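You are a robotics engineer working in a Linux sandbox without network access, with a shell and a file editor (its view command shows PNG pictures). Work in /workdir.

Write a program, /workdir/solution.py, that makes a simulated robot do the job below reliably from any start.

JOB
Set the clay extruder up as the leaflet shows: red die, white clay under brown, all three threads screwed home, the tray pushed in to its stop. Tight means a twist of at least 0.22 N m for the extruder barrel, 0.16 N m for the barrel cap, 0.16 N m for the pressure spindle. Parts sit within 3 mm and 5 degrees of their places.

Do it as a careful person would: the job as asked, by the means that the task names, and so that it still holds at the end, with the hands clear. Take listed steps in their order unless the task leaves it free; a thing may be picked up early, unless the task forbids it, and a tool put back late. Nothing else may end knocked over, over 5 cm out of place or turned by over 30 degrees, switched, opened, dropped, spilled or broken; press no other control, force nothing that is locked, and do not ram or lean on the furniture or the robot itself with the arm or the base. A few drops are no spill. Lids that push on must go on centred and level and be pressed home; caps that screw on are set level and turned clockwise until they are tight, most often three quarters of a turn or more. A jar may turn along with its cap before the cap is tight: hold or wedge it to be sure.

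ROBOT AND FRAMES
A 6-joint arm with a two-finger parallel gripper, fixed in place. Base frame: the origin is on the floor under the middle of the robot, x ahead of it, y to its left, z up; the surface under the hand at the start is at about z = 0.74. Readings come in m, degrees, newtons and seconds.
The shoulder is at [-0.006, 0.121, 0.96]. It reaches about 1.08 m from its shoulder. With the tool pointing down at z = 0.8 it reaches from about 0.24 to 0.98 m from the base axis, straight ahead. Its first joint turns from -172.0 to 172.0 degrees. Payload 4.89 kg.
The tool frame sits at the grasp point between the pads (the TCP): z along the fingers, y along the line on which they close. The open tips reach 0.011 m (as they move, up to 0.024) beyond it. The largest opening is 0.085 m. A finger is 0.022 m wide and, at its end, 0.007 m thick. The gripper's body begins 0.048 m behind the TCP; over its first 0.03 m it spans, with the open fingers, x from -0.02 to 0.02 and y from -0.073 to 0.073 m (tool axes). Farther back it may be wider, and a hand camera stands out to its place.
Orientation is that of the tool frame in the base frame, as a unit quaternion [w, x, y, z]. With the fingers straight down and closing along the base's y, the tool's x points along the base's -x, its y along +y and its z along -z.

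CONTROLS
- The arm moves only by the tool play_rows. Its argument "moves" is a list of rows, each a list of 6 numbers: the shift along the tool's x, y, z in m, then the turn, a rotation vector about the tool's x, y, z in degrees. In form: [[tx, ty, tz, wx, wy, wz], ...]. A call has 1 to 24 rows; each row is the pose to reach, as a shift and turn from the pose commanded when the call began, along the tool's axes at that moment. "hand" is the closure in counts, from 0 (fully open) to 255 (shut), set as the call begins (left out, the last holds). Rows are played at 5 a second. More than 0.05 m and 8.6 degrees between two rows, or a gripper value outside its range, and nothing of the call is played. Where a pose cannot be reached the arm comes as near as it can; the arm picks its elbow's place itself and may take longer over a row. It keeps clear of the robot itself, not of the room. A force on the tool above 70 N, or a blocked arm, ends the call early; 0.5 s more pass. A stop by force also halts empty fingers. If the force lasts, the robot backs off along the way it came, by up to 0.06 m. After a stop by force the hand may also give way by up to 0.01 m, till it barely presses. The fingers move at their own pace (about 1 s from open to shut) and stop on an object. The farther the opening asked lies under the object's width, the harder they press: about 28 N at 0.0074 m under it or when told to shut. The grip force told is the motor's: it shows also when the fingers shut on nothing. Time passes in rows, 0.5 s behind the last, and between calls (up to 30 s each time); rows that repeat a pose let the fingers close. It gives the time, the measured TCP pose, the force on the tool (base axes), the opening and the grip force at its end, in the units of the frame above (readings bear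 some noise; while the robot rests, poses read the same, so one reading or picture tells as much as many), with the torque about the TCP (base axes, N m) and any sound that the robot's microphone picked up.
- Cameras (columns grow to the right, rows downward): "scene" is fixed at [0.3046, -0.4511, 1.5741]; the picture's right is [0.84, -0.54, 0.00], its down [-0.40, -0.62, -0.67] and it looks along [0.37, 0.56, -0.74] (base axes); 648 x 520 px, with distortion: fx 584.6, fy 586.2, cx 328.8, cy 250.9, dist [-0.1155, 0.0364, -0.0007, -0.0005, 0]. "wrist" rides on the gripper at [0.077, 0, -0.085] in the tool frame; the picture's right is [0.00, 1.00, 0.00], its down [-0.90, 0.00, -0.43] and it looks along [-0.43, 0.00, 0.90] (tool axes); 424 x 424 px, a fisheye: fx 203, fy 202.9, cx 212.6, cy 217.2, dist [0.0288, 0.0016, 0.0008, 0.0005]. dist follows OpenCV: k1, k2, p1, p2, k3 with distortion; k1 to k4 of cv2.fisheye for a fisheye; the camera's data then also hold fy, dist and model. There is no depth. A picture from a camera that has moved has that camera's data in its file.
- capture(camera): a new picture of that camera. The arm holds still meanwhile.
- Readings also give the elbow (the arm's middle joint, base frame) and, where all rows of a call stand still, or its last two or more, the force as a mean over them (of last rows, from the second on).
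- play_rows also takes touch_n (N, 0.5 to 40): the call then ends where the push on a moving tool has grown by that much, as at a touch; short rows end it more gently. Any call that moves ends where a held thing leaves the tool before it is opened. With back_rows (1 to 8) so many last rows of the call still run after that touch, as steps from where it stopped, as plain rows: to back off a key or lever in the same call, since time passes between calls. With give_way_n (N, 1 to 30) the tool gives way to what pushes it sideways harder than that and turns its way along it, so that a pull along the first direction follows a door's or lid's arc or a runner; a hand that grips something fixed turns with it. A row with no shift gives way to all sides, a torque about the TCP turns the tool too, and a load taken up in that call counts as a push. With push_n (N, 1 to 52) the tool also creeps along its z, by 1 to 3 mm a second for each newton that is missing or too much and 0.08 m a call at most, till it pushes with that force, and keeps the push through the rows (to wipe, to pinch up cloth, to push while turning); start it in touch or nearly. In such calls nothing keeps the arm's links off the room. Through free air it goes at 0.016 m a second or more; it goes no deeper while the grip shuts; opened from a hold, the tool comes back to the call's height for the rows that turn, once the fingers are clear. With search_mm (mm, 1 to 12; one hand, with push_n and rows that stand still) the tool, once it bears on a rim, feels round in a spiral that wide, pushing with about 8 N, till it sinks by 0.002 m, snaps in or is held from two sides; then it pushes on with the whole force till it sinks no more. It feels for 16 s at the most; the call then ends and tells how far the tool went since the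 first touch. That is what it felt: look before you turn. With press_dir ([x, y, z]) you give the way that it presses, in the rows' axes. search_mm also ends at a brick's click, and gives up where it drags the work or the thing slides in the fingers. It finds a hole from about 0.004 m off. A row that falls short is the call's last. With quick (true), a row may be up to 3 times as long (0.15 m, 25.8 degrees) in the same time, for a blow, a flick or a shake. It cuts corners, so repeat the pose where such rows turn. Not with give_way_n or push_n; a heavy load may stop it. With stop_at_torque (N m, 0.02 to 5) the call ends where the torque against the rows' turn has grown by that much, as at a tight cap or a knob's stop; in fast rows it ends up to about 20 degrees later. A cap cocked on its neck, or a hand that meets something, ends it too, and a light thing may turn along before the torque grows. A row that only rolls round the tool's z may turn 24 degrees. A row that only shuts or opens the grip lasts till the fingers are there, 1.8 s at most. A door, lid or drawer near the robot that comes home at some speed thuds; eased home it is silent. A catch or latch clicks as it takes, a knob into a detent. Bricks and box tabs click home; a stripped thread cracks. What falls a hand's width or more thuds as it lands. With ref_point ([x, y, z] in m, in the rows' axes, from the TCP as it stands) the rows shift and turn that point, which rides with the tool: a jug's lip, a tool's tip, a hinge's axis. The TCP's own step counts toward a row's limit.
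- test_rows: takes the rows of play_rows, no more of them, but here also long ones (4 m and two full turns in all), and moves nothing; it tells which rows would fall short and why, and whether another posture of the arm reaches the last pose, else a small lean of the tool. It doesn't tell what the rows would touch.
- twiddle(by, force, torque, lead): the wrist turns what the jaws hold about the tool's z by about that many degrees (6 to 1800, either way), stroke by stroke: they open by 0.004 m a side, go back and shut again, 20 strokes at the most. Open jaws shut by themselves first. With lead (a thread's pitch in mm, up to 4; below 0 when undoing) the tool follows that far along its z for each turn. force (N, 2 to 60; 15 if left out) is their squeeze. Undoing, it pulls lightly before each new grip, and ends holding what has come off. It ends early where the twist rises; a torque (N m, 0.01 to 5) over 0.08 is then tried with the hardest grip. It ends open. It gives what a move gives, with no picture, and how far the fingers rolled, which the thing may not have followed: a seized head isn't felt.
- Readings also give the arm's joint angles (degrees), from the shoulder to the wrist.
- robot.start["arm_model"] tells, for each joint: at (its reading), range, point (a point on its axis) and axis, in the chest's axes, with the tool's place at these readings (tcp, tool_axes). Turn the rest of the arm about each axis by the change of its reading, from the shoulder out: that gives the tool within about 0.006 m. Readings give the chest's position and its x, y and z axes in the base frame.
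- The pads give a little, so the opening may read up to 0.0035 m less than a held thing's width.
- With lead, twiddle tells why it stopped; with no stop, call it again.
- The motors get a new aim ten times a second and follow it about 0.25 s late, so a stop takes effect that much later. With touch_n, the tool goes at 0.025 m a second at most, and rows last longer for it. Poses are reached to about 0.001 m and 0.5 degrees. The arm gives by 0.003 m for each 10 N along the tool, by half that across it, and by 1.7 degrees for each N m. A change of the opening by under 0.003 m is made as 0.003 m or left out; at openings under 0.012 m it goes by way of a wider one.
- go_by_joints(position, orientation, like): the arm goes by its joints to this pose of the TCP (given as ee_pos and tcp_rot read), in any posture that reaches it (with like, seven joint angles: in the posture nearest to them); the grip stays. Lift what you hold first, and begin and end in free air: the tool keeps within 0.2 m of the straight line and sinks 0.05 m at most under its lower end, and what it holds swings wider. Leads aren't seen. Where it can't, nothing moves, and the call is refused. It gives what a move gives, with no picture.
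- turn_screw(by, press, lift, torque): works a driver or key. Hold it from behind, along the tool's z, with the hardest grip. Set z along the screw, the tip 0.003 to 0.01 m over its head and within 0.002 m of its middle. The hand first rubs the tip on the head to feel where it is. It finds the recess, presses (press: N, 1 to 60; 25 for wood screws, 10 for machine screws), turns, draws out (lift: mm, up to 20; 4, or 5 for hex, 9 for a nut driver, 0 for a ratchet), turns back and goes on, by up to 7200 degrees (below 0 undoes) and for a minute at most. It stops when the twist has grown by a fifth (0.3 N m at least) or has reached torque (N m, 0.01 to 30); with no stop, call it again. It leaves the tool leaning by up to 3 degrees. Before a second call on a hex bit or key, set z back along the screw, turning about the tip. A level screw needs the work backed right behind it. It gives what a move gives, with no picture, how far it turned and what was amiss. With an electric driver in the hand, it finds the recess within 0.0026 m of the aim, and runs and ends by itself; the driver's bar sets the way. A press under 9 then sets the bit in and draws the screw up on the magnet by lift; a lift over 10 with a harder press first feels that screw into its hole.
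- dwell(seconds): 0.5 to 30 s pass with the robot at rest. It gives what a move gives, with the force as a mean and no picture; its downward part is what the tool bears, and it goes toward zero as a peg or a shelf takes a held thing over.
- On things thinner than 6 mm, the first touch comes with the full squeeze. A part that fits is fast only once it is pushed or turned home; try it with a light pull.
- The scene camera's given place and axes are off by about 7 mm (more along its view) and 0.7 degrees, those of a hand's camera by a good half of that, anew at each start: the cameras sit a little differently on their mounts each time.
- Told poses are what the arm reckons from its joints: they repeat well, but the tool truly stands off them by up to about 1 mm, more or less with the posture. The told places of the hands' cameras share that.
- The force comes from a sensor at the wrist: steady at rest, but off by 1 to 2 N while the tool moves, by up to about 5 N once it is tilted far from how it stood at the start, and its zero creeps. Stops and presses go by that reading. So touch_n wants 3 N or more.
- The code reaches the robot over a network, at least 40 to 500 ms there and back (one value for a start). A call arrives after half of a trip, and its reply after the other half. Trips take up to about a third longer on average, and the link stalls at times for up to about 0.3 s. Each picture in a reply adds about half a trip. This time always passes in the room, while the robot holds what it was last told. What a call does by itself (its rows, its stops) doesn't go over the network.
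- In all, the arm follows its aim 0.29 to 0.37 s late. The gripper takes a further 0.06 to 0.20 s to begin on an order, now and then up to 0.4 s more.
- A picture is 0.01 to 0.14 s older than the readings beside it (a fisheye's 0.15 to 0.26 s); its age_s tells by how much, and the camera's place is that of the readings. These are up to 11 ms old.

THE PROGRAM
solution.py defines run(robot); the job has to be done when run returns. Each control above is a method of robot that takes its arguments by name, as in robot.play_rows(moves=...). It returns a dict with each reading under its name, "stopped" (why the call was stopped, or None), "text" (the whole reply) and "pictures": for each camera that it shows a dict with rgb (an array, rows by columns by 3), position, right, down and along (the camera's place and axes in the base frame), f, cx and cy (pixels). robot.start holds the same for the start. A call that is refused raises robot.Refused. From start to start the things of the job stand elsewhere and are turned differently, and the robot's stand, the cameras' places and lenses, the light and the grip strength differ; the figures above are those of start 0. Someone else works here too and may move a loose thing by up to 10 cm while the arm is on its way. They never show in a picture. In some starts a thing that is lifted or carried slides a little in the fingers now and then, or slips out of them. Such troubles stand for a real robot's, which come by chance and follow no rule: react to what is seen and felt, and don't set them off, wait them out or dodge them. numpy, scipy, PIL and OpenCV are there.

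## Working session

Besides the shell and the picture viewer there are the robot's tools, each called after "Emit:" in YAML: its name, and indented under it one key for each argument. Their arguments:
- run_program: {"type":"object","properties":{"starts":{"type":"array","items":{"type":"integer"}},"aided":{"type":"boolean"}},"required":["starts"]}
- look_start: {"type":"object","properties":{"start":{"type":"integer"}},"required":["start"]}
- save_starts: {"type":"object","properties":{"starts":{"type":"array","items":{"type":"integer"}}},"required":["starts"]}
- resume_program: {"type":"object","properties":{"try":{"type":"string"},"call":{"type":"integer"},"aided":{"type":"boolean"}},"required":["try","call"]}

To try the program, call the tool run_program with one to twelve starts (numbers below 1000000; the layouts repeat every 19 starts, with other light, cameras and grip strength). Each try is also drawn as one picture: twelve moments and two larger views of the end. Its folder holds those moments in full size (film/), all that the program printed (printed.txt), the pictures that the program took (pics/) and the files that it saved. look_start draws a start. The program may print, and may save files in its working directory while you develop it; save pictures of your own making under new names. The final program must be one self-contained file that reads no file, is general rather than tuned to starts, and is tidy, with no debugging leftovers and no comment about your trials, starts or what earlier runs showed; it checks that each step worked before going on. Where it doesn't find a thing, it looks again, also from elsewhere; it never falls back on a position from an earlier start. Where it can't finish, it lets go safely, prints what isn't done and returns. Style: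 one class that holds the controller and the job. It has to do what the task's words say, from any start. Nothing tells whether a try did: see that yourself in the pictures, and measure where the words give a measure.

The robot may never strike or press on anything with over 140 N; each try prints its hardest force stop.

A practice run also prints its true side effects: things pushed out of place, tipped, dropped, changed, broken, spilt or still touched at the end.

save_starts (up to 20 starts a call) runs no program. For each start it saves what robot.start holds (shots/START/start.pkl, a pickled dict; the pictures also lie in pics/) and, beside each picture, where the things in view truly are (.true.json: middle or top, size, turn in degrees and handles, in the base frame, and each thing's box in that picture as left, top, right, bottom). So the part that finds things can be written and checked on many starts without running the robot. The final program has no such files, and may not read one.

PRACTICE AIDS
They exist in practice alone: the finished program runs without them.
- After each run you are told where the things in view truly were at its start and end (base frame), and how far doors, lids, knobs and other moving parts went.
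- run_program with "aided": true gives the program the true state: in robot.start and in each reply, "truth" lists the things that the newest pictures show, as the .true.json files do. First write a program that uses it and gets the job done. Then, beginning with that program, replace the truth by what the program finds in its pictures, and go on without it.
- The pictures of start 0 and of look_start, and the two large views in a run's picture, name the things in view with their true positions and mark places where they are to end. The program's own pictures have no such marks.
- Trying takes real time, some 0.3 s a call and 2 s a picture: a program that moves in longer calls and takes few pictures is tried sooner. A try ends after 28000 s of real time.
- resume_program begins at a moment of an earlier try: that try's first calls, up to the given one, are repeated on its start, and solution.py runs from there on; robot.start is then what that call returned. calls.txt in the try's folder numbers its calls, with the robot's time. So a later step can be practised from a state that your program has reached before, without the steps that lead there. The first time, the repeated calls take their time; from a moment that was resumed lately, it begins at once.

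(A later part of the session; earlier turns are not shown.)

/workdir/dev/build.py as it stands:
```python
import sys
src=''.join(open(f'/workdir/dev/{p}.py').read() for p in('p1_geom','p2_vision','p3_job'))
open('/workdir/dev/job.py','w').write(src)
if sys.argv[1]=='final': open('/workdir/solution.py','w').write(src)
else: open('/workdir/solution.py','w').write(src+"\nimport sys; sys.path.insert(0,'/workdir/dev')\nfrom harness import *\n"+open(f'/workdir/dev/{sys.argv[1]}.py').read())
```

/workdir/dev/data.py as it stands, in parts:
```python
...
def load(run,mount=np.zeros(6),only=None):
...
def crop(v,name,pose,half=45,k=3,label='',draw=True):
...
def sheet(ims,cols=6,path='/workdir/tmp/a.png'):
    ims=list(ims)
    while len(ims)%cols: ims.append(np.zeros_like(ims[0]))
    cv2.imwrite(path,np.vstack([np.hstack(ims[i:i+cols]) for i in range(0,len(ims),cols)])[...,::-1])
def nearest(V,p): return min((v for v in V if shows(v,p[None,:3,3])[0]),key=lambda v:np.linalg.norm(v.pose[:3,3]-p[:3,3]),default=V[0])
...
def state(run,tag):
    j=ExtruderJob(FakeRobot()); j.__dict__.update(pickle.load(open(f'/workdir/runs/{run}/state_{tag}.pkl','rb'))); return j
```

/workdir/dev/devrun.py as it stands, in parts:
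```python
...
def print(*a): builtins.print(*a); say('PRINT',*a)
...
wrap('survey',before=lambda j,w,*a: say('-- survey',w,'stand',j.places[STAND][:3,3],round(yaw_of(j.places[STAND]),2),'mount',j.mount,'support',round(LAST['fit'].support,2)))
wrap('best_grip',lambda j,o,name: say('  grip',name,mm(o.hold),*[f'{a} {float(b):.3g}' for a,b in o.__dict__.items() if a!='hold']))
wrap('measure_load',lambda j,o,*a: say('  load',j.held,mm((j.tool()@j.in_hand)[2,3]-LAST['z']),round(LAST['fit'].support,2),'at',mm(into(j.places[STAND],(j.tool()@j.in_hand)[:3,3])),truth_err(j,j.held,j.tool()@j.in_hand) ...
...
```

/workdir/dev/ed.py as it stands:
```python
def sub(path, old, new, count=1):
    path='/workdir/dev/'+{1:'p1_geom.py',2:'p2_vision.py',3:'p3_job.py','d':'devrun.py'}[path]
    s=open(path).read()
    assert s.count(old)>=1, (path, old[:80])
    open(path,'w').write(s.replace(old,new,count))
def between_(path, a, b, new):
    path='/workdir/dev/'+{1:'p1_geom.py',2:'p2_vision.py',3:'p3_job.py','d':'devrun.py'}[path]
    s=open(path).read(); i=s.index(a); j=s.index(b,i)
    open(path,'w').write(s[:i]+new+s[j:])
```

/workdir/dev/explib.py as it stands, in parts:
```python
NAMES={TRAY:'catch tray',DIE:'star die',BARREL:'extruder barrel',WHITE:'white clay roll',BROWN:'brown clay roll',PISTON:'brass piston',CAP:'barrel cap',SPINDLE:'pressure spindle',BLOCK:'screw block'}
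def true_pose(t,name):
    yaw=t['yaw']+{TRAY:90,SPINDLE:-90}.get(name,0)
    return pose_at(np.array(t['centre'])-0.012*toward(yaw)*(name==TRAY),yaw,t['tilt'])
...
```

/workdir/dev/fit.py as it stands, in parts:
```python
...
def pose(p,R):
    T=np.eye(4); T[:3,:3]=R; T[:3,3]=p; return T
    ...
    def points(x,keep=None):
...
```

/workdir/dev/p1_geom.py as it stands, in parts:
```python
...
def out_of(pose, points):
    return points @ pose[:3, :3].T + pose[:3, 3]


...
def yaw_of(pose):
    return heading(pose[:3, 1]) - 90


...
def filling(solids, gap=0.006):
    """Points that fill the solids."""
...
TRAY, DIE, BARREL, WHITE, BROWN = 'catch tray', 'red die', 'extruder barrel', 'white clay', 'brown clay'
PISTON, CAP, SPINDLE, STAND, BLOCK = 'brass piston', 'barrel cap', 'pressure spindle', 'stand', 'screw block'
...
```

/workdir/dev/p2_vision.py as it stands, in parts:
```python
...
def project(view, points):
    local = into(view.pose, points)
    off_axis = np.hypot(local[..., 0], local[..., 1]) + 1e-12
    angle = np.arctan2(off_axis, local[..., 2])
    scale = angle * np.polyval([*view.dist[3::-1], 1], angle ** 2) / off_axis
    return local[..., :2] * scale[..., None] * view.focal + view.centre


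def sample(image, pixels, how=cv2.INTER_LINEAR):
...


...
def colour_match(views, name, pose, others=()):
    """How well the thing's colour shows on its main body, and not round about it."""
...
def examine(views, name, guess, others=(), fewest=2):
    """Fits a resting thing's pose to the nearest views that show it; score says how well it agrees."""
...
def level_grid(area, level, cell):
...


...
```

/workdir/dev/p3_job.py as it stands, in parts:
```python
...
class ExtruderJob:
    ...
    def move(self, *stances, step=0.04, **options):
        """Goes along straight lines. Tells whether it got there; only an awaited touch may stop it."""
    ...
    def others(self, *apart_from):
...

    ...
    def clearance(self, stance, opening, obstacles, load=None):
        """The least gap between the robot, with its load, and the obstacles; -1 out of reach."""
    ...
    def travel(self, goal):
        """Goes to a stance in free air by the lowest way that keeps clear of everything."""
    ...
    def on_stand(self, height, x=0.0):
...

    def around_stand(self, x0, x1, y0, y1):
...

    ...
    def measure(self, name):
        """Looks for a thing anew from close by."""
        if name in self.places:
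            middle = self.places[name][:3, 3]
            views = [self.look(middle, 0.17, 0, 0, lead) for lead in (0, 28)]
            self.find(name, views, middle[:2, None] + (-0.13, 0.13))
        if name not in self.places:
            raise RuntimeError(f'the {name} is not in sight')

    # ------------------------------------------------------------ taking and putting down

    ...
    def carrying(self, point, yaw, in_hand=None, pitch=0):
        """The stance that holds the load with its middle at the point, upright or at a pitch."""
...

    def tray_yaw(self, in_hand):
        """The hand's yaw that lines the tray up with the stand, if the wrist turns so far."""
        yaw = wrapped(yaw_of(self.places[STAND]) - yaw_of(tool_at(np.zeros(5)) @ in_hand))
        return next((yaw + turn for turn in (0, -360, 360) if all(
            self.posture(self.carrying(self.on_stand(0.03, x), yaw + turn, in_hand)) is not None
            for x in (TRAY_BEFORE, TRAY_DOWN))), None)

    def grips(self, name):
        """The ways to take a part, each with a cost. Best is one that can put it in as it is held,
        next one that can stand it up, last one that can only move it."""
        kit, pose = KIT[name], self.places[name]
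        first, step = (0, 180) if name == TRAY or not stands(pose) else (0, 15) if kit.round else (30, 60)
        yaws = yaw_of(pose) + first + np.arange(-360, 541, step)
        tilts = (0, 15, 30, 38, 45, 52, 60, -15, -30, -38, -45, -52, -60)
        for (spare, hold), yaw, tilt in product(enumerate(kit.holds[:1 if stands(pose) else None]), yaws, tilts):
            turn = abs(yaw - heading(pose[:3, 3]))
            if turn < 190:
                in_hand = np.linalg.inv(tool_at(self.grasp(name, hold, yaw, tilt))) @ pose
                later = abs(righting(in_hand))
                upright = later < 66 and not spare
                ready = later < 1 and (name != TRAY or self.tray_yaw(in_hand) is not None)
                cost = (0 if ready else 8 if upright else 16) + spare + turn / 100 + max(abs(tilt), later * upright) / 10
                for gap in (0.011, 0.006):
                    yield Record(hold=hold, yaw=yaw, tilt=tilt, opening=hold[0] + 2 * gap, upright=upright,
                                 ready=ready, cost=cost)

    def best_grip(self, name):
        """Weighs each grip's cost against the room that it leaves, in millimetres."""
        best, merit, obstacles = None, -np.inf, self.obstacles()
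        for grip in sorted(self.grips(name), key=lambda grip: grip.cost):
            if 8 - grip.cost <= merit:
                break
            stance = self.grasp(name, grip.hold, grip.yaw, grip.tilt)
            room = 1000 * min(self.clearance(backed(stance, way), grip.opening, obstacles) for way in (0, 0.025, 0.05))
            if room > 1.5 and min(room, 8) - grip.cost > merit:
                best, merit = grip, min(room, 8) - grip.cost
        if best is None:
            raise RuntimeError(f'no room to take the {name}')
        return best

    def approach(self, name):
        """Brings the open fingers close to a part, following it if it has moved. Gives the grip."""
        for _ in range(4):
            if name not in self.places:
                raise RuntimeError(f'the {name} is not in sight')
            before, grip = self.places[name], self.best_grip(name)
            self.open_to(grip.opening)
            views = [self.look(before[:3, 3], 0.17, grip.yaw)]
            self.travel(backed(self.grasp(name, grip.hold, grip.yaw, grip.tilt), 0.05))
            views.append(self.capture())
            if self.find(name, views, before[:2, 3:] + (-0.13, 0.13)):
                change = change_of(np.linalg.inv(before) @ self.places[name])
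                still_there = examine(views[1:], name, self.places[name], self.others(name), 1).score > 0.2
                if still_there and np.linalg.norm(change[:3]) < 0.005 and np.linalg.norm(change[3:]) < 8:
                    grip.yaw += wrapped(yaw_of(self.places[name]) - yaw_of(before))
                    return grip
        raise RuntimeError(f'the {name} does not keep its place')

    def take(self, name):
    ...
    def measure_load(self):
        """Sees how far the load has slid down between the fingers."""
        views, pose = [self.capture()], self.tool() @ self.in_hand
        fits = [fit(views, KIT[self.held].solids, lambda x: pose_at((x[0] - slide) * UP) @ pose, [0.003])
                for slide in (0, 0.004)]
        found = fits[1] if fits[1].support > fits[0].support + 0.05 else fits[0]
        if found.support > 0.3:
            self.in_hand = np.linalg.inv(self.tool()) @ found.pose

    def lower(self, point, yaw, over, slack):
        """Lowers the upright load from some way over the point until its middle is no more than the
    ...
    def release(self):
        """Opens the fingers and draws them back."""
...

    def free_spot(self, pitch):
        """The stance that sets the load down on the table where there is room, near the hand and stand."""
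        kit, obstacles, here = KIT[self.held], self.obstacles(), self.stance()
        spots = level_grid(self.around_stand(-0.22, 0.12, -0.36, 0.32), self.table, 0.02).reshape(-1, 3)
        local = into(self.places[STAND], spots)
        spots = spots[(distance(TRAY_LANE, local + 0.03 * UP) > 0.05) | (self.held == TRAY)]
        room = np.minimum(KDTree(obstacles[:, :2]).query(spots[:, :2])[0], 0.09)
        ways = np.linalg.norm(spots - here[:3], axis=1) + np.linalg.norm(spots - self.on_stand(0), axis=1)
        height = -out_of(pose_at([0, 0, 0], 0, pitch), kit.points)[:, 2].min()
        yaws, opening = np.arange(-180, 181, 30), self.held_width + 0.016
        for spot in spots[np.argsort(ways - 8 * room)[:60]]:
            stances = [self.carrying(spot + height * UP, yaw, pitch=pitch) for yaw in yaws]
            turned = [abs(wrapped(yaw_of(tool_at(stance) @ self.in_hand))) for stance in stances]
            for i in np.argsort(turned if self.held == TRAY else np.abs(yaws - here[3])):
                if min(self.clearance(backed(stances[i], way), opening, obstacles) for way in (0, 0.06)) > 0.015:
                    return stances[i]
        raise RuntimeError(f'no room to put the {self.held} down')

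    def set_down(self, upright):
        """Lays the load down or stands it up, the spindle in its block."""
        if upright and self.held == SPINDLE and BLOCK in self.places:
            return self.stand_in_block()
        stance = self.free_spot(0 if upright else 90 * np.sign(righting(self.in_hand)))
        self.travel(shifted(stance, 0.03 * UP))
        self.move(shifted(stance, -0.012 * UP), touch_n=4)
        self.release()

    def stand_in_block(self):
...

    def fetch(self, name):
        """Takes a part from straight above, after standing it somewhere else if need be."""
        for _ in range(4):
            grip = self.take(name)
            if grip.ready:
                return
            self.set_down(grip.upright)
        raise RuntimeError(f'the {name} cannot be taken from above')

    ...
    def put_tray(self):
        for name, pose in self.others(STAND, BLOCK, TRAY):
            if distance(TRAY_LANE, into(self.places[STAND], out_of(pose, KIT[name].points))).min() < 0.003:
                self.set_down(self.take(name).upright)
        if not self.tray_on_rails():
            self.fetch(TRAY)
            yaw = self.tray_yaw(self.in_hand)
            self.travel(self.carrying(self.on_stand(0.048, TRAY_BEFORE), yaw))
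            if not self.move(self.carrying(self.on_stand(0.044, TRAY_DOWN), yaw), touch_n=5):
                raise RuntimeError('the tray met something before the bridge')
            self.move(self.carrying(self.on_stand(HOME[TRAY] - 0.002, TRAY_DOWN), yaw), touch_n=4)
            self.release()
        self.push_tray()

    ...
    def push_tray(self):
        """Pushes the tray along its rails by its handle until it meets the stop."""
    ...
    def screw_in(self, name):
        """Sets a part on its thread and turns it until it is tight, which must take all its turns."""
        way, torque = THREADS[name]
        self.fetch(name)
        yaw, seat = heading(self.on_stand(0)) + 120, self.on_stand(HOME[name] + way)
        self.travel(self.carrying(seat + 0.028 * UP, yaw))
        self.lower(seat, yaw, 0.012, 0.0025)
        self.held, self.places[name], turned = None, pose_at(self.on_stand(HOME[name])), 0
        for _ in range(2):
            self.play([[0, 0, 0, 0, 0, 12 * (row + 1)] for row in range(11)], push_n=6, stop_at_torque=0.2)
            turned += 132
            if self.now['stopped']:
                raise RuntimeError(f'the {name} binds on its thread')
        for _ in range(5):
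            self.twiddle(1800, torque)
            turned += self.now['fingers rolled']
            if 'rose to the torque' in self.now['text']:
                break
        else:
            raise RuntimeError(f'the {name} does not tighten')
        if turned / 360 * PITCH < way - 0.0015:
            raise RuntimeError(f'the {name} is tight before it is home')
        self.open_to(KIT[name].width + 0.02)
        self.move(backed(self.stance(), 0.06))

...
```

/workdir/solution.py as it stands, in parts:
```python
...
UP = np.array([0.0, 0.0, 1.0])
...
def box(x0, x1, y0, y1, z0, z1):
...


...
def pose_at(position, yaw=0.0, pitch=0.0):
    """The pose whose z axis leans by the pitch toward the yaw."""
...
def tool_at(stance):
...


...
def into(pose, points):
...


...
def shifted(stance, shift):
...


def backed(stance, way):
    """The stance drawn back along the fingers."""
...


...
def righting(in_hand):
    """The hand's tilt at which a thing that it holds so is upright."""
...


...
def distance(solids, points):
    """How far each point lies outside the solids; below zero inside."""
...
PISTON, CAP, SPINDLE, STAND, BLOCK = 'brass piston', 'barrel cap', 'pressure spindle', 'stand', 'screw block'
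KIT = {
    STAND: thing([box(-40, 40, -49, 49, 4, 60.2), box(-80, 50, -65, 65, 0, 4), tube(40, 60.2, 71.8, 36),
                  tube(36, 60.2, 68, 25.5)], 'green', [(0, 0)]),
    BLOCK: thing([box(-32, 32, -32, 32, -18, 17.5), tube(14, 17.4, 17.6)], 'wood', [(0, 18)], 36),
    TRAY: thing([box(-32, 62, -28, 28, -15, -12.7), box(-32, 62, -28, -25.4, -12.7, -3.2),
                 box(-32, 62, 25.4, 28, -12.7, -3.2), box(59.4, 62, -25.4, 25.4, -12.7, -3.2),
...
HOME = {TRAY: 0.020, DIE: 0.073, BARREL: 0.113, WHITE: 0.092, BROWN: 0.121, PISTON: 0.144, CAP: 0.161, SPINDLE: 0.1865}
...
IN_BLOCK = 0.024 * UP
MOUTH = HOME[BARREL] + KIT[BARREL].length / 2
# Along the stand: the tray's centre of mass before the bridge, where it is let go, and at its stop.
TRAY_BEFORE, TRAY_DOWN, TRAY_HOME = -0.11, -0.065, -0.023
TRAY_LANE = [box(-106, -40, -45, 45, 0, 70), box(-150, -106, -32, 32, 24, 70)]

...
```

```bash
cd /workdir && export OMP_NUM_THREADS=1 && cat > dev/t25.py <<'EOF'
from data import *
run='020_start5'; j=state(run,'catchtra'); V,T=load(run,j.mount,range(0,58))
S=j.places[STAND]; ims=[]
print([v.n for v in V])
for v in (V[1],V[8]):
  for z in (0.010,):
    g=level_grid(((-0.09,0.0),(-0.045,0.045)),z,0.0002); im=sample(v.raw,project(v,out_of(S,g)),cv2.INTER_CUBIC); im=np.clip(im*2.0,0,255).astype(np.uint8)[:450,:450].copy()
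    for y in (-28,28): im[::6,int((y+45)*5)]=(255,255,0)
    for x in (-80,-60,-40): im[int((x+90)*5),::6]=(255,255,0)
    ims.append(im)
P=j.places[TRAY]; print(P[:3,3],yaw_of(P)); Vc=[v for v in V if v.n>36][:2]; Tt=true_pose(load(run,j.mount,[Vc[0].n])[1]['catch tray'],TRAY); print(Tt[:3,3],yaw_of(Tt))
for v in Vc: ims.append(cv2.resize(crop(v,TRAY,P,112,2,str(v.n)),(450,450)))
run='020_start8'; j=state(run,'catchtra'); V,T=load(run,j.mount,range(30,60)); P=j.places[TRAY]
L=open(f'/workdir/runs/{run}/log.txt').read().split('\n'); i=[k for k,l in enumerate(L) if 'find catch tray False' in l][0]; ns=[int(l.split()[0]) for l in L[:i] if l.endswith('capture')][-2:]
for v in V:
    if v.n in ns: ims.append(cv2.resize(crop(v,TRAY,P,112,2,str(v.n)),(450,450)))
sheet(ims,3)
EOF
cd dev && python3 t25.py; grep -E "find catch" ../runs/020_start{5,8,4}/log.txt | cut -c1-150
```

```text
[3, 5, 7, 9, 11, 13, 15, 17, 19, 21, 24, 26, 28, 30, 32, 34, 37, 39, 44, 46, 48, 50, 52, 54, 57]
[0.483 0.109 0.755] -42.6270251681921
[0.433 0.032 0.755] -36.99999999999999
../runs/020_start5/log.txt:  find catch tray True [0.46, 0.46] [-181.6  106.2   15. ] -37 0 err [ 0.3  0.9 -0.4] ang 0
../runs/020_start5/log.txt:  find catch tray False [0.17, 0.17, 0.14]
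../runs/020_start5/log.txt:  find catch tray True [0.53, 0.53] [-133.1  182.8   15. ] -43 0 err [-0.4  0.3 -0.4] ang 0
../runs/020_start5/log.txt:  find catch tray True [0.56] [-132.9  183.4   15. ] -43 0 err [-0.3  0.9 -0.4] ang 0
../runs/020_start8/log.txt:  find catch tray True [0.58, 0.58] [118.8 -40.1  15. ] -256 0 err [-0.7 -0.3 -0.6] ang 0
../runs/020_start8/log.txt:  find catch tray False [0.15, 0.25, 0.25]
../runs/020_start8/log.txt:  find catch tray True [0.54, 0.54] [144.7  19.8  15. ] -250 0 err [-0.1  1.3 -0.6] ang 0
../runs/020_start8/log.txt:  find catch tray True [0.47, 0.47, 0.47] [144.2  18.9  15. ] -250 0 err [-0.6  0.4 -0.6] ang 0
../runs/020_start4/log.txt:  find catch tray True [0.53, 0.53] [-162.9   -6.6   15. ] -257 0 err [ 0.4 -0.8 -0.7] ang 0
../runs/020_start4/log.txt:  find catch tray True [0.51] [-162.8   -6.4   15. ] -257 0 err [ 0.5 -0.6 -0.7] ang 0
../runs/020_start4/log.txt:  find catch tray True [0.47, 0.47] [-152.1   -5.2   15. ] 83 0 err [ 0.3 -1.3 -0.7] ang 0
../runs/020_start4/log.txt:  find catch tray False [0.22, 0.22, 0.22]
../runs/020_start4/log.txt:  find catch tray True [0.42, 0.42] [-237.3   25.1   15. ] -99 0 err [ 4.2 23.1 -0.7] ang 0
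../runs/020_start4/log.txt:  find catch tray True [0.33, 0.47, 0.33] [-242.     1.5   15. ] 81 0 err [-0.8 -0.5 -0.7] ang 0
../runs/020_start4/log.txt:  find catch tray True [0.52] [-241.4    1.    15. ] 81 0 err [-0.2 -0.9 -0.7] ang 0
```

View /workdir/tmp/a.png

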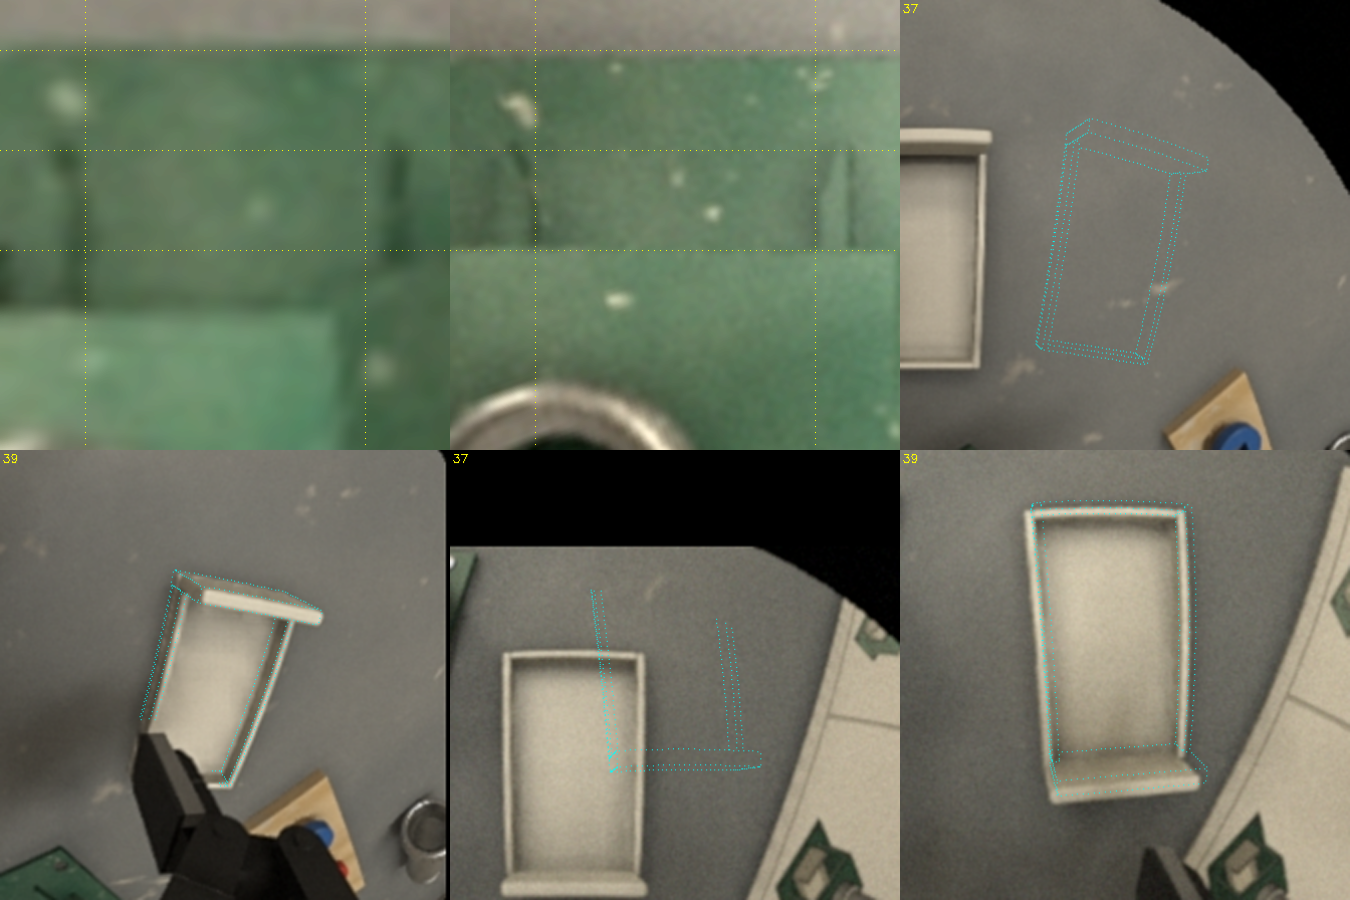

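```bash
cd /workdir && for r in 020_start{4,6,7,8,15} 019_start{0,2,3}; do grep -E "touch_n': 4" runs/$r/log.txt | grep "w 0.05[5-7]" | head -1 | cut -c1-90; done; cd dev && python3 - <<'EOF'
from ed import *
between_(1,"# Along the stand: the tray","TRAY_LANE","""# Along the stand: the tray's centre of mass before the rails, where it is let go, and at its stop.
TRAY_BEFORE, TRAY_DOWN, TRAY_HOME = -0.126, -0.074, -0.023
""")
sub(1,"TRAY_LANE = [box(-106, -40, -45, 45, 0, 70), box(-150, -106, -32, 32, 24, 70)]","TRAY_LANE = [box(-166, -40, -32, 32, 0, 70), box(-140, -40, -44, 44, 0, 70), box(-146, -40, -60, 60, 42, 70)]")
sub(3,"""                for gap in (0.011, 0.006):
                    yield Record(hold=hold, yaw=yaw, tilt=tilt, opening=hold[0] + 2 * gap, upright=upright,
                                 ready=ready, cost=cost)
""","""                for gap in (0.011, 0.006):
                    yield Record(hold=hold, yaw=yaw, tilt=tilt, opening=hold[0] + 2 * gap, in_hand=in_hand,
                                 upright=upright, ready=ready, cost=cost)
""")
sub(3,"""            if room > 1.5 and min(room, 8) - grip.cost > merit:
                best, merit = grip, min(room, 8) - grip.cost
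""","""            if room > 1.5 and min(room, 8) - grip.cost > merit:
                if grip.ready or self.landing(name, grip.in_hand, grip.upright) is not None:
                    best, merit = grip, min(room, 8) - grip.cost
""")
between_(3,"        for _ in range(4):\n            if name not in self.places:","            before, grip =","""        if name not in self.places:
            raise RuntimeError(f'the {name} is not in sight')
        for _ in range(4):
""")
sub(3,"""                    return grip
        raise RuntimeError(f'the {name} does not keep its place')""","""                    return grip
            self.places.setdefault(name, before)
        raise RuntimeError(f'the {name} does not keep its place')""")
sub(3,"""        if found.support > 0.3:
            self.in_hand""","""        if found.support > 0.3 and found.pose[2, 3] < pose[2, 3] - 0.002:
            self.in_hand""")
between_(3,"    def free_spot(","    def fetch(",'''    def landing(self, name, in_hand, upright):
        """The stance that sets a part down where there is room, near the hand and the stand, or
        None. The spindle stands only in its block. What is laid down must be easy to stand up."""
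        kit, obstacles, here = KIT[name], self.obstacles(name), self.stance()
        pitch = 0 if upright else 90 * np.sign(righting(in_hand))
        if name == SPINDLE and upright and BLOCK in self.places:
            spots = [out_of(self.places[BLOCK], IN_BLOCK)]
        else:
            spots = level_grid(self.around_stand(-0.22, 0.12, -0.36, 0.32), self.table, 0.03).reshape(-1, 3)
            lane = distance(TRAY_LANE, into(self.places[STAND], spots + 0.03 * UP))
            spots = spots[(lane > 0.06) | (name == TRAY or TRAY in self.done)]
            room = KDTree(obstacles[:, :2]).query(spots[:, :2])[0]
            ways = np.linalg.norm(spots - here[:3], axis=1) + np.linalg.norm(spots - self.on_stand(0), axis=1)
            order = np.argsort(ways - 8 * np.minimum(room, 0.09))
            spots = spots[order[room[order] > 0.06][:50]] - out_of(pose_at([0, 0, 0], 0, pitch), kit.points)[:, 2].min() * UP
        best = -yaw_of(tool_at(np.zeros(5)) @ in_hand) if name == TRAY else here[3]
        yaws = sorted(range(-180, 181, 15), key=lambda yaw: abs(yaw - best))
        for margin, spot, yaw in product((0.012, 0.005), spots, yaws):
            stance = self.carrying(spot, yaw, in_hand, pitch)
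            if all(self.clearance(backed(np.r_[stance[:4], tilt], way), kit.width + 0.018, obstacles) > margin
                   for tilt in (stance[4], -pitch / 2) for way in (0, 0.06)):
                return stance
        return None

    def set_down(self, upright):
        stance = self.landing(self.held, self.in_hand, upright)
        if stance is None:
            raise RuntimeError(f'no room to put the {self.held} down')
        if self.held == SPINDLE and upright:
            self.travel(shifted(stance, 0.05 * UP))
            self.lower((tool_at(stance) @ self.in_hand)[:3, 3], stance[3], 0.034, 0.008)
        else:
            self.travel(shifted(stance, 0.03 * UP))
            self.move(shifted(stance, -0.012 * UP), touch_n=4)
        self.release()

''')
between_(3,"            yaw = self.tray_yaw(self.in_hand)\n","            self.release()\n        self.push_tray()","""            before = self.carrying(self.on_stand(HOME[TRAY], TRAY_BEFORE), self.tray_yaw(self.in_hand))
            self.travel(shifted(before, 0.03 * UP))
            self.move(shifted(before, 0.001 * UP), touch_n=3)
            inside = shifted(self.stance(), (TRAY_DOWN - TRAY_BEFORE) * self.places[STAND][:3, 0])
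            if not self.move(inside, touch_n=15):
                raise RuntimeError('the tray does not slide between its rails')
""")
sub(3,"self.lower(seat, yaw, 0.012, 0.0025)","self.lower(seat, yaw, 0.012, 0.003)")
sub('d',"if a!='hold'","if a not in('hold','in_hand')")
sub(3,"""self.carrying(self.on_stand(0.03, x), yaw + turn, in_hand)""","""self.carrying(self.on_stand(HOME[TRAY], x), yaw + turn, in_hand)""")
EOF
cd .. && python3 dev/build.py e5 && python3 -c "import ast;ast.parse(open('solution.py').read())"; sed -n '/def put_tray/,/def put_die/p' dev/p3_job.py
```

```text
97 play 2 {'touch_n': 4} t 250.9 [0.6001, 0.0755, 0.7711] j6 -5.8 F [-0.2, 0.6, 1.1] [-0.0
62 play 3 {'touch_n': 4} t 144.0 [0.5454, 0.2949, 0.7617] j6 -162.3 F [0.2, -0.2, 1.0] [0.
65 play 2 {'touch_n': 4} t 161.9 [0.5527, -0.0748, 0.7711] j6 -23.4 F [0.0, 0.4, 0.9] [-0.
66 play 2 {'touch_n': 4} t 172.8 [0.5997, 0.0243, 0.7711] j6 168.0 F [-0.3, 0.2, 0.8] [0.0
47 play 2 {'touch_n': 4} t 113.1 [0.5498, 0.0755, 0.7707] j6 -7.1 F [-1.0, -0.9, 0.7] [0.1
47 play 2 {'touch_n': 4} t 117.4 [0.6008, 0.0261, 0.7709] j6 168.2 F [-0.1, 0.3, 1.1] [-0.
70 play 2 {'touch_n': 4} t 144.0 [0.6505, -0.0241, 0.7703] j6 -15.1 F [0.0, -0.3, 0.8] [0.
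47 play 2 {'touch_n': 4} t 117.5 [0.6505, -0.0249, 0.7705] j6 164.6 F [-0.5, -0.6, 1.5] [0
    def put_tray(self):
        for name, pose in self.others(STAND, BLOCK, TRAY):
            if distance(TRAY_LANE, into(self.places[STAND], out_of(pose, KIT[name].points))).min() < 0.003:
                self.set_down(self.take(name).upright)
        if not self.tray_on_rails():
            self.fetch(TRAY)
            before = self.carrying(self.on_stand(HOME[TRAY], TRAY_BEFORE), self.tray_yaw(self.in_hand))
            self.travel(shifted(before, 0.03 * UP))
            self.move(shifted(before, 0.001 * UP), touch_n=3)
            inside = shifted(self.stance(), (TRAY_DOWN - TRAY_BEFORE) * self.places[STAND][:3, 0])
            if not self.move(inside, touch_n=15):
                raise RuntimeError('the tray does not slide between its rails')
            self.release()
        self.push_tray()

    def tray_on_rails(self):
        if TRAY not in self.places:
            return False
        x, y, _, _, _, turn = change_of(np.linalg.inv(self.places[STAND]) @ self.places[TRAY])
        return -0.1 < x < 0 and abs(y) < 0.004 and abs(turn) < 4

    def push_tray(self):
        """Pushes the tray along its rails by its handle until it meets the stop."""
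        stand = self.places[STAND]

        def behind(x, height=0.025):
            return backed(np.r_[self.on_stand(height, x - 0.049), yaw_of(stand), 12], tip_reach(0.02))

        start = into(stand, self.places[TRAY][:3, 3])[0] - 0.008
        self.open_to(0.02)
        self.travel(behind(start, 0.06))
        self.move(behind(start), touch_n=5)
        self.move(behind(TRAY_HOME + 0.008), touch_n=6)
        end = TRAY_HOME + (self.tool()[:3, 3] - behind(TRAY_HOME)[:3]) @ stand[:3, 0]
        self.places[TRAY] = pose_at(self.on_stand(HOME[TRAY], end), yaw_of(stand))
        self.move(behind(end - 0.008), behind(end - 0.012, 0.08))
        if abs(end - TRAY_HOME) > 0.0025:
            raise RuntimeError('the tray did not come to its stop')

    def put_die(self):
```

```bash
cd /workdir/dev && python3 - <<'EOF'
from ed import *
sub(3,"""            if all(self.clearance(backed(np.r_[stance[:4], tilt], way), kit.width + 0.018, obstacles) > margin
                   for tilt in (stance[4], -pitch / 2) for way in (0, 0.06)):
""","""            needed = [stance] if upright else [stance, np.r_[stance[:4], -pitch / 2]]
            if all(self.clearance(backed(each, way), kit.width + 0.018, obstacles) > margin
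                   for each in needed for way in (0, 0.06)):
""")
EOF
cd .. && python3 dev/build.py e5
```

```text
(no output)
```

Emit:
run_program:
  starts: [5,7,9,10,11,12]
  aided: true

```text
start 5: the program ran to its end; ended at 768 s after 240 calls; force stops 0; side effects: none; picture: runs/021_start5/film.png
truly, at the start (base frame, m): star die middle [0.688, 0.121, 0.762], turned -85.0 degrees; white clay roll middle [0.758, -0.012, 0.754], turned 69.0 degrees; brown clay roll middle [0.708, -0.028, 0.754], turned -46.0 degrees; brass piston middle [0.693, -0.146, 0.748], turned -60.0 degrees; catch tray middle [0.443, 0.025, 0.755], turned -127.0 degrees; extruder barrel middle [0.765, 0.222, 0.762], turned 4.0 degrees; barrel cap middle [0.75, -0.34, 0.75], turned -130.0 degrees; pressure spindle middle [0.599, -0.163, 0.761], turned -45.0 degrees
truly, at the end (base frame, m): catch tray middle [0.604, -0.075, 0.76], turned -90.0 degrees; extruder barrel middle [0.615, -0.075, 0.853], turned -120.0 degrees; barrel cap middle [0.615, -0.075, 0.901], turned 8.0 degrees; pressure spindle middle [0.615, -0.075, 0.927], turned 115.0 degrees; square die middle [0.625, 0.115, 0.762], turned -85.0 degrees; die board middle [0.688, 0.121, 0.749], turned -85.0 degrees
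The extruder is set up. True

start 7: the program ran to its end; ended at 842 s after 254 calls; force stops 0; side effects: none; picture: runs/021_start7/film.png
truly, at the start (base frame, m): star die middle [0.574, 0.119, 0.762], turned -95.0 degrees; white clay roll middle [0.419, -0.077, 0.754], turned -22.0 degrees; brown clay roll middle [0.77, -0.13, 0.754], turned -84.0 degrees; brass piston middle [0.655, -0.178, 0.748], turned -130.0 degrees; catch tray middle [0.755, 0.19, 0.755], turned -136.0 degrees; extruder barrel middle [0.746, -0.008, 0.762], turned 32.0 degrees; barrel cap middle [0.629, -0.294, 0.75], turned 96.0 degrees; pressure spindle middle [0.493, -0.031, 0.755], turned 28.0 degrees; square die middle [0.51, 0.124, 0.762], turned -95.0 degrees; coil die middle [0.637, 0.113, 0.762], turned -95.0 degrees; die board middle [0.574, 0.119, 0.749], turned -95.0 degrees; screw block middle [0.76, -0.245, 0.758], turned -90.0 degrees; extruder leaflet middle [0.938, -0.056, 0.873], turned -89.0 degrees; roof beam middle [0.582, 0.327, 0.759], turned 0.0 degrees
truly, at the end (base frame, m): catch tray middle [0.604, -0.076, 0.76], turned -90.0 degrees; extruder barrel middle [0.615, -0.075, 0.853], turned -7.0 degrees; barrel cap middle [0.615, -0.075, 0.901], turned -122.0 degrees; pressure spindle middle [0.615, -0.075, 0.927], turned 180.0 degrees; square die middle [0.51, 0.124, 0.762], turned -95.0 degrees; die board middle [0.574, 0.119, 0.749], turned -95.0 degrees; coil die middle [0.637, 0.113, 0.762], turned -95.0 degrees
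Trouble with the catch tray: the catch tray slipped out of the fingers
The extruder is set up. True

start 9: the program ran to its end; ended at 805 s after 240 calls; force stops 0; side effects: none; picture: runs/021_start9/film.png
truly, at the start (base frame, m): star die middle [0.795, 0.3, 0.762], turned -100.0 degrees; white clay roll middle [0.703, -0.194, 0.754], turned -82.0 degrees; brown clay roll middle [0.577, 0.144, 0.754], turned 8.0 degrees; brass piston middle [0.6, 0.0, 0.748], turned -84.0 degrees; catch tray middle [0.812, 0.454, 0.755], turned -87.0 degrees; extruder barrel middle [0.854, 0.133, 0.762], turned 92.0 degrees; barrel cap middle [0.625, -0.137, 0.75], turned 51.0 degrees; pressure spindle middle [0.723, -0.031, 0.761], turned 64.0 degrees; square die middle [0.732, 0.311, 0.762], turned -100.0 degrees; die board middle [0.795, 0.3, 0.749], turned -100.0 degrees
truly, at the end (base frame, m): catch tray middle [0.704, 0.126, 0.76], turned -90.0 degrees; extruder barrel middle [0.715, 0.125, 0.853], turned 31.0 degrees; barrel cap middle [0.715, 0.125, 0.901], turned -172.0 degrees; pressure spindle middle [0.715, 0.125, 0.927], turned 178.0 degrees; square die middle [0.732, 0.311, 0.762], turned -100.0 degrees; die board middle [0.795, 0.3, 0.749], turned -100.0 degrees
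The extruder is set up. True

start 10: the program ran to its end; ended at 814 s after 264 calls; force stops 0; side effects: none; picture: runs/021_start10/film.png
truly, at the start (base frame, m): star die middle [0.809, 0.201, 0.762], turned -88.0 degrees; white clay roll middle [0.788, 0.126, 0.754], turned 71.0 degrees; brown clay roll middle [0.818, -0.081, 0.754], turned -169.0 degrees; brass piston middle [0.931, -0.036, 0.748], turned -18.0 degrees; catch tray middle [0.589, 0.318, 0.755], turned 134.0 degrees; extruder barrel middle [0.912, 0.328, 0.762], turned 42.0 degrees; barrel cap middle [0.581, -0.089, 0.75], turned -5.0 degrees; pressure spindle middle [0.879, 0.062, 0.761], turned 147.0 degrees; square die middle [0.745, 0.199, 0.762], turned -88.0 degrees; die board middle [0.809, 0.201, 0.749], turned -88.0 degrees
truly, at the end (base frame, m): catch tray middle [0.754, 0.026, 0.76], turned -90.0 degrees; extruder barrel middle [0.765, 0.025, 0.853], turned -13.0 degrees; barrel cap middle [0.765, 0.025, 0.901], turned 130.0 degrees; pressure spindle middle [0.765, 0.025, 0.927], turned 130.0 degrees; square die middle [0.745, 0.199, 0.762], turned -88.0 degrees; die board middle [0.809, 0.201, 0.749], turned -88.0 degrees
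Trouble with the catch tray: the catch tray is not in sight
The extruder is set up. True

start 11: the program ran to its end; ended at 1082 s after 381 calls; force stops 0; side effects: none; picture: runs/021_start11/film.png
truly, at the start (base frame, m): star die middle [0.757, 0.166, 0.762], turned -87.0 degrees; white clay roll middle [0.863, 0.064, 0.754], turned -171.0 degrees; brown clay roll middle [0.849, -0.279, 0.754], turned 93.0 degrees; brass piston middle [0.863, 0.244, 0.748], turned 91.0 degrees; catch tray middle [0.592, 0.164, 0.755], turned 158.0 degrees; extruder barrel middle [0.636, 0.294, 0.762], turned -108.0 degrees; barrel cap middle [0.647, -0.287, 0.75], turned -41.0 degrees; pressure spindle middle [0.745, -0.136, 0.761], turned 4.0 degrees
truly, at the end (base frame, m): white clay roll middle [0.863, 0.064, 0.754], turned -171.0 degrees; catch tray middle [0.704, 0.026, 0.76], turned -90.0 degrees; extruder barrel middle [0.715, 0.025, 0.853], turned 146.0 degrees; barrel cap middle [0.715, 0.025, 0.901], turned 106.0 degrees; pressure spindle middle [0.715, 0.025, 0.927], turned -62.0 degrees; square die middle [0.693, 0.163, 0.762], turned -87.0 degrees; die board middle [0.757, 0.166, 0.749], turned -87.0 degrees; coil die middle [0.821, 0.17, 0.762], turned -87.0 degrees
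Trouble with the catch tray: the catch tray slipped out of the fingers
Trouble with the catch tray: the catch tray slipped out of the fingers
Trouble with the pressure spindle: the pressure spindle is not in sight
Trouble with the pressure spindle: the pressure spindle is not in sight
Trouble with the pressure spindle: the pressure spindle is not in sight
Trouble with the pressure spindle: the pressure spindle slipped out of the fingers
Trouble with the pressure spindle: the pressure spindle is not in sight
The extruder is set up. True

start 12: the program ran to its end; ended at 943 s after 270 calls; force stops 0; side effects: none; picture: runs/021_start12/film.png
truly, at the start (base frame, m): star die middle [0.763, 0.152, 0.762], turned -118.0 degrees; white clay roll middle [0.516, -0.038, 0.754], turned -140.0 degrees; brown clay roll middle [0.677, -0.11, 0.754], turned 89.0 degrees; catch tray middle [0.546, 0.343, 0.755], turned 105.0 degrees; extruder barrel middle [0.802, 0.328, 0.762], turned -138.0 degrees; barrel cap middle [0.765, -0.117, 0.75], turned -2.0 degrees; pressure spindle middle [0.76, -0.295, 0.761], turned 25.0 degrees; roof beam middle [0.682, 0.427, 0.759], turned 0.0 degrees; roof beam middle [0.682, 0.465, 0.759], turned 0.0 degrees; ribbed drying board middle [0.682, 0.465, 0.747], turned -90.0 degrees; roof beam middle [0.682, 0.503, 0.759], turned 0.0 degrees; square die middle [0.707, 0.182, 0.762], turned -118.0 degrees; flat roof middle [0.805, 0.465, 0.75], turned -90.0 degrees
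truly, at the end (base frame, m): catch tray middle [0.704, 0.025, 0.76], turned -90.0 degrees; extruder barrel middle [0.715, 0.025, 0.853], turned 179.0 degrees; barrel cap middle [0.715, 0.025, 0.901], turned 131.0 degrees; pressure spindle middle [0.715, 0.025, 0.927], turned -176.0 degrees; square die middle [0.707, 0.182, 0.762], turned -118.0 degrees; die board middle [0.763, 0.152, 0.749], turned -118.0 degrees; coil die middle [0.82, 0.122, 0.762], turned -118.0 degrees
Trouble with the stand: the stand is not in sight
Trouble with the stand: the stand is not in sight
Trouble with the stand: the stand is not in sight
The extruder is set up. True
```

```bash
cd /workdir; python3 dev/sum.py runs/021_* | awk '!s[$0]++' | cut -c1-150; grep -h inbarrel runs/02[01]*/log.txt runs/019*/log.txt | awk '{print $2,$4,$5,$6,$7,$8,$9}' | sort | awk '{printf "%s; ", $0}'
```

```text
## runs/021_start10 takes 13 grips 12 rolled 896 1 814 920 900 62
  find catch tray False [0.33, 0.33]
PRINT Trouble with the catch tray: the catch tray is not in sight
  load extruder barrel 0.0 0.46 at [  0.1   0.5 146.9] err [-0.1  1.1 -4.1] ang 2
  load white clay 0.0 0.84 at [  0.1  -0.1 199.4] err [ 0.9  0.4 -4.5] ang 0
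  load brown clay 0.0 0.69 at [ -0.5   0.7 198.6] err [ 0.3  0.2 -3.3] ang 1
PRINT The extruder is set up. True
## runs/021_start11 takes 16 grips 19 rolled 814 814 920 900 81
  find white clay False [0.32, 0.2]
  find brown clay True [0.43, 0.31] [ 135.8 -306.3   14.5] 0 0 err [-3.7 -4.4  1. ] ang 0
  find pressure spindle False [0.0, 0.0, 0.32, 0.26]
45 play 12  t 115.7 [0.59, 0.0275, 0.7982] j6 169.6 F [-0.7, ... stopped in row 12: the held thing left the tool; the commanded pose is now the measur
PRINT Trouble with the catch tray: the catch tray slipped out of the fingers
  find white clay False [0.22, 0.22]
  find pressure spindle False [0.0, 0.0, 0.28, 0.27]
70 play 5  t 189.8 [0.5674, 0.0251, 0.8134] j6 -28.1 F [-0.2 ... stopped in row 5: the held thing left the tool; the commanded pose is now the measure
  find catch tray True [0.4, 0.39] [-143.1   -0.9   15. ] 13 0 err [7.1 1.2 0.5] ang 0
  find red die True [0.41, 0.41, 0.42] [ 43.4 145.5  19.4] 0 0 err [ 4.7  4.  -2.1] ang 0
  find white clay False [0.23, 0.2]
  find brass piston True [0.39, 0.39, 0.36] [145.7 216.9  12. ] 0 0 err [ 2.4 -4.6  4.6] ang 0
  find barrel cap True [0.4, 0.38, 0.38] [ -59.8 -316.7    5.2] 0 0 err [ 2.6 -3.  -4.2] ang 0
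  find pressure spindle False [0.0, 0.0, 0.26, 0.27]
  load extruder barrel -8.7 0.33 at [  0.1   0.2 138.6] err [ 0.6 -0.4  5.2] ang 0
  search touch: [0.0001, -0.0001, -0.0007] stopped in row 4: it sank and bears again, or is held from two sid
  load barrel cap -4.3 0.57 at [  1.5   0.1 191. ] err [0.  0.4 0.6] ang 0
  search touch: [-0.0001, 0.0001, 0.0] stopped in row 4: it sank and bears again, or is held from two sides
PRINT Trouble with the pressure spindle: the pressure spindle is not in sight
  find pressure spindle False [0.0, 0.0, 0.0, 0.0, 0.28, 0.24]
  find pressure spindle False [0.0, 0.0, 0.0, 0.0, 0.25, 0.25]
  find pressure spindle True [0.0, 0.0, 0.0, 0.0, 0.32, 0.33] [  34.9 -162.7   24.6] -85 91 err [ 2.2 -2.   4.1] ang 2
296 play 5  t 766.6 [0.7469, -0.1694, 0.8175] j6 40.6 F [1.9 ... stopped in row 5: the held thing left the tool; the commanded pose is now the measure
PRINT Trouble with the pressure spindle: the pressure spindle slipped out of the fingers
  find pressure spindle False [0.0, 0.0, 0.0, 0.0, 0.31, 0.3]
## runs/021_start12 takes 10 grips 12 rolled 814 819 920 900 81
PRINT Trouble with the stand: the stand is not in sight
  load pressure spindle -4.7 0.46 at [ 143.9 -171.1   87.8] err [ 2.7 -0.5  1.7] ang 2
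  search touch: [0.0017, -0.0005, -0.0241] stopped in row 4: it sank and bears again, or is held from two sid
  load pressure spindle -3.6 0.33 at [ 145.4 -171.7   43.3] err [ 3.2 -1.1  1.2] ang 2
## runs/021_start5 takes 11 grips 13 rolled 822 815 740 900 250
  find brown clay False [0.24, 0.26, 0.24]
  load brass piston 0.0 0.23 at [ -0.4   0.3 193.5] err [ 0.3  0.2 -2.9] ang 0
  load pressure spindle -2.8 0.89 at [ 145.3 -169.9   89.3] err [ 0.4  0.5 -3.1] ang 1
## runs/021_start7 takes 12 grips 12 rolled 912 821 920 900 62
62 play 5  t 152.7 [0.7476, 0.1989, 0.8123] j6 51.6 F [-0.3, ... stopped in row 5: the held thing left the tool; the commanded pose is now the measure
## runs/021_start9 takes 11 grips 13 rolled 814 814 920 900 81
  find extruder barrel True [0.62] [139.5   4.7  17.8] -267 98 err [ 0.4 -2.2 -4.2] ang 3
brass True [-0.03 0.26 0.99]  ; brass True [-0.03 0.27 1.05]  ; brass True [-0.05 0.26 1.04]  ; brass True [-0.08 0.25 0.98]  ; brass True [-0.12 0.27 1.05]  ; brass True [-0.12 0.27 1.05]  ; brass True [-0.22 0.3 1.11]  ; brass True [-0.24 0.26 0.98]  ; brass True [-0.26 0.3 1. ] ; brass True [-0.33 0.29 1. ] ; brass True [-0.33 0.3 1.15]  ; brass True [-0.5 0.3 1.18]  ; brass True [-0.52 0.31 1.18]  ; brass True [-0.89 0.34 1.28]  ; brown True [-1.16 0.52 0.34]  ; brown True [-1.17 0.52 0.31]  ; brown True [-1.23 0.54 0.37]  ; brown True [-1.29 0.57 0.41]  ; brown True [-1.32 0.59 0.43]  ; brown True [-1.35 0.59 0.39]  ; brown True [-1.4 0.56 0.38]  ; brown True [-1.51 0.62 0.44]  ; brown True [-1.53 0.61 0.43]  ; brown True [-1.53 0.63 0.43]  ; brown True [-1.55 0.54 0.33]  ; brown True [-1.59 0.59 0.34]  ; brown True [-1.66 0.6 0.32]  ; brown True [-2.28 0.53 0.2 ] ; white True [-1.37 0.06 0.06]  ; white True [-1.39 0.06 0.02]  ; white True [-1.41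 0.17 0.15]  ; white True [-1.62 0.07 0.03]  ; white True [-1.63 0.07 0.06]  ; white True [-1.77 0.08 0.08]  ; white True [-1.78 0.05 0.03]  ; white True [-1.9 0.08 0.06]  ; white True [-1.94 0.06 0.01]  ; white True [-2.06 0.08 0.07]  ; white True [-2.22 0.04 0.02]  ; white True [-2.35 0.06 0.06]  ; white True [-2.47 0.06 0.07]  ; white True [-2.49 0.06 0.06]  ; 
```

```bash
cd /workdir && export OMP_NUM_THREADS=1 && grep -E "survey|inbarrel white" runs/021_start11/log.txt | head -3; grep -h -- "-- survey 0 " runs/02[01]*/log.txt | cut -c12-140; cat > dev/t26.py <<'EOF'
from data import *
ims=[]
run='021_start11'; j=state(run,'catchtra'); V,T=load(run,j.mount,range(0,36))
for name in (WHITE,SPINDLE):
    P=true_pose(T[NAMES[name]],name); v=nearest(V,P); ims.append(crop(v,name,P,50,3,name)); 
    o=examine(V,name,P,j.others(name)); print(name,round(o.score,2),(o.pose-P)[:3,3]*1000,colour_match(V[-8:],name,P), np.median(sample(v.tint,project(v,out_of(P,KIT[name].points[:60]*.8))),0))
S=j.places[STAND]
for v in V[1:4]: ims.append(cv2.resize(crop(v,STAND,S,100,2,str(v.n)),(300,300)))
run='021_start12'; j=state(run,'catchtra'); V,T=load(run,j.mount,range(0,14)); S=j.places[STAND]
for v in V[:3]: ims.append(cv2.resize(v.raw,(300,300)))
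v=V[0]; print(np.median(sample(v.tint,project(v,out_of(S,filling([box(-35,35,-45,45,60,60)])))),0))
run='021_start11'; L=open(f'/workdir/runs/{run}/log.txt').read().split('\n'); i=[k for k,l in enumerate(L) if 'inbarrel white' in l][0]; n=int(L[i-1].split()[0]); j=state(run,'whitecla'); v=load(run,j.mount,[n])[0][0]
ims.append(cv2.resize(np.clip(crop(v,WHITE,pose_at(j.on_stand(.1)),35,4,'empty',False)*2.,0,255).astype(np.uint8),(300,300)))
run='021_start12'; L=open(f'/workdir/runs/{run}/log.txt').read().split('\n'); i=[k for k,l in enumerate(L) if 'inbarrel white' in l][0]; n=int(L[i-1].split()[0]); j=state(run,'whitecla'); v=load(run,j.mount,[n])[0][0]
ims.append(cv2.resize(np.clip(crop(v,WHITE,pose_at(j.on_stand(.1)),35,4,'white',False)*2.,0,255).astype(np.uint8),(300,300)))
sheet(ims,5)
EOF
cd dev; python3 t26.py
```

```text
-- survey 0 stand [0.7155 0.0254 0.7405] -1.12 mount [ 0.0045 -0.0009 -0.0006 -0.307  -0.3153  0.5273] support 0.76
-- survey 0.0 stand [0.7155 0.0254 0.7405] -1.12 mount [ 0.0045 -0.0009 -0.0006 -0.307  -0.3153  0.5273] support 0.71
-- survey 0.06 stand [0.7155 0.0254 0.7405] -1.12 mount [ 0.0045 -0.0009 -0.0006 -0.307  -0.3153  0.5273] support 0.62
 stand [0.6147 0.076  0.7403] 0.13 mount [ 0.0036 -0.0001 -0.0058 -0.2944 -0.2678  0.1687] support 0.81
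 stand [0.6653 0.0749 0.7393] -0.78 mount [ 0.0009  0.0003 -0.0035 -0.212  -0.1721  0.6306] support 0.83
 stand [ 0.6149 -0.074   0.7396] -0.28 mount [ 0.0048  0.0027 -0.001  -0.3932 -0.25   -0.0829] support 0.8
 stand [0.6651 0.0752 0.7394] -0.07 mount [ 0.0016 -0.0003 -0.0013 -0.2704 -0.0231  0.421 ] support 0.78
 stand [ 0.6161 -0.0751  0.7402] -0.35 mount [ 0.0023 -0.0011 -0.0058 -0.3836 -0.1091  0.0476] support 0.81
 stand [0.6643 0.0247 0.7394] 0.19 mount [-0.0022  0.0005  0.002   0.0322  0.0421 -0.2408] support 0.77
 stand [0.7648 0.0255 0.7401] -0.15 mount [-0.0024  0.0013 -0.0022 -0.3948  0.312   0.2473] support 0.83
 stand [0.7155 0.0254 0.7405] -1.12 mount [ 0.0045 -0.0009 -0.0006 -0.307  -0.3153  0.5273] support 0.76
 stand [0.7146 0.0246 0.7399] 0.39 mount [ 0.0013 -0.0009 -0.0089 -0.2943  0.2827 -0.2053] support 0.81
 stand [ 0.6147 -0.0741  0.7396] -0.21 mount [ 0.0046  0.0026 -0.001  -0.4044 -0.1913 -0.125 ] support 0.79
 stand [ 0.6161 -0.0751  0.7402] -0.05 mount [ 0.0017 -0.0012 -0.0057 -0.3797  0.1189 -0.1149] support 0.81
 stand [0.715  0.125  0.7401] 0.47 mount [-0.001   0.0016 -0.0005 -0.3824  0.216  -0.4793] support 0.87
white clay 0.54 [ 1.246 -1.741 -0.419] 0.47003100208142906 [0.673 0.039 0.03 ]
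pressure spindle 0.35 [-2.788 -0.283  1.006] 0.6872467442017234 [-0.82   0.823  0.681]
[-0.177 -0.221  0.086]
```

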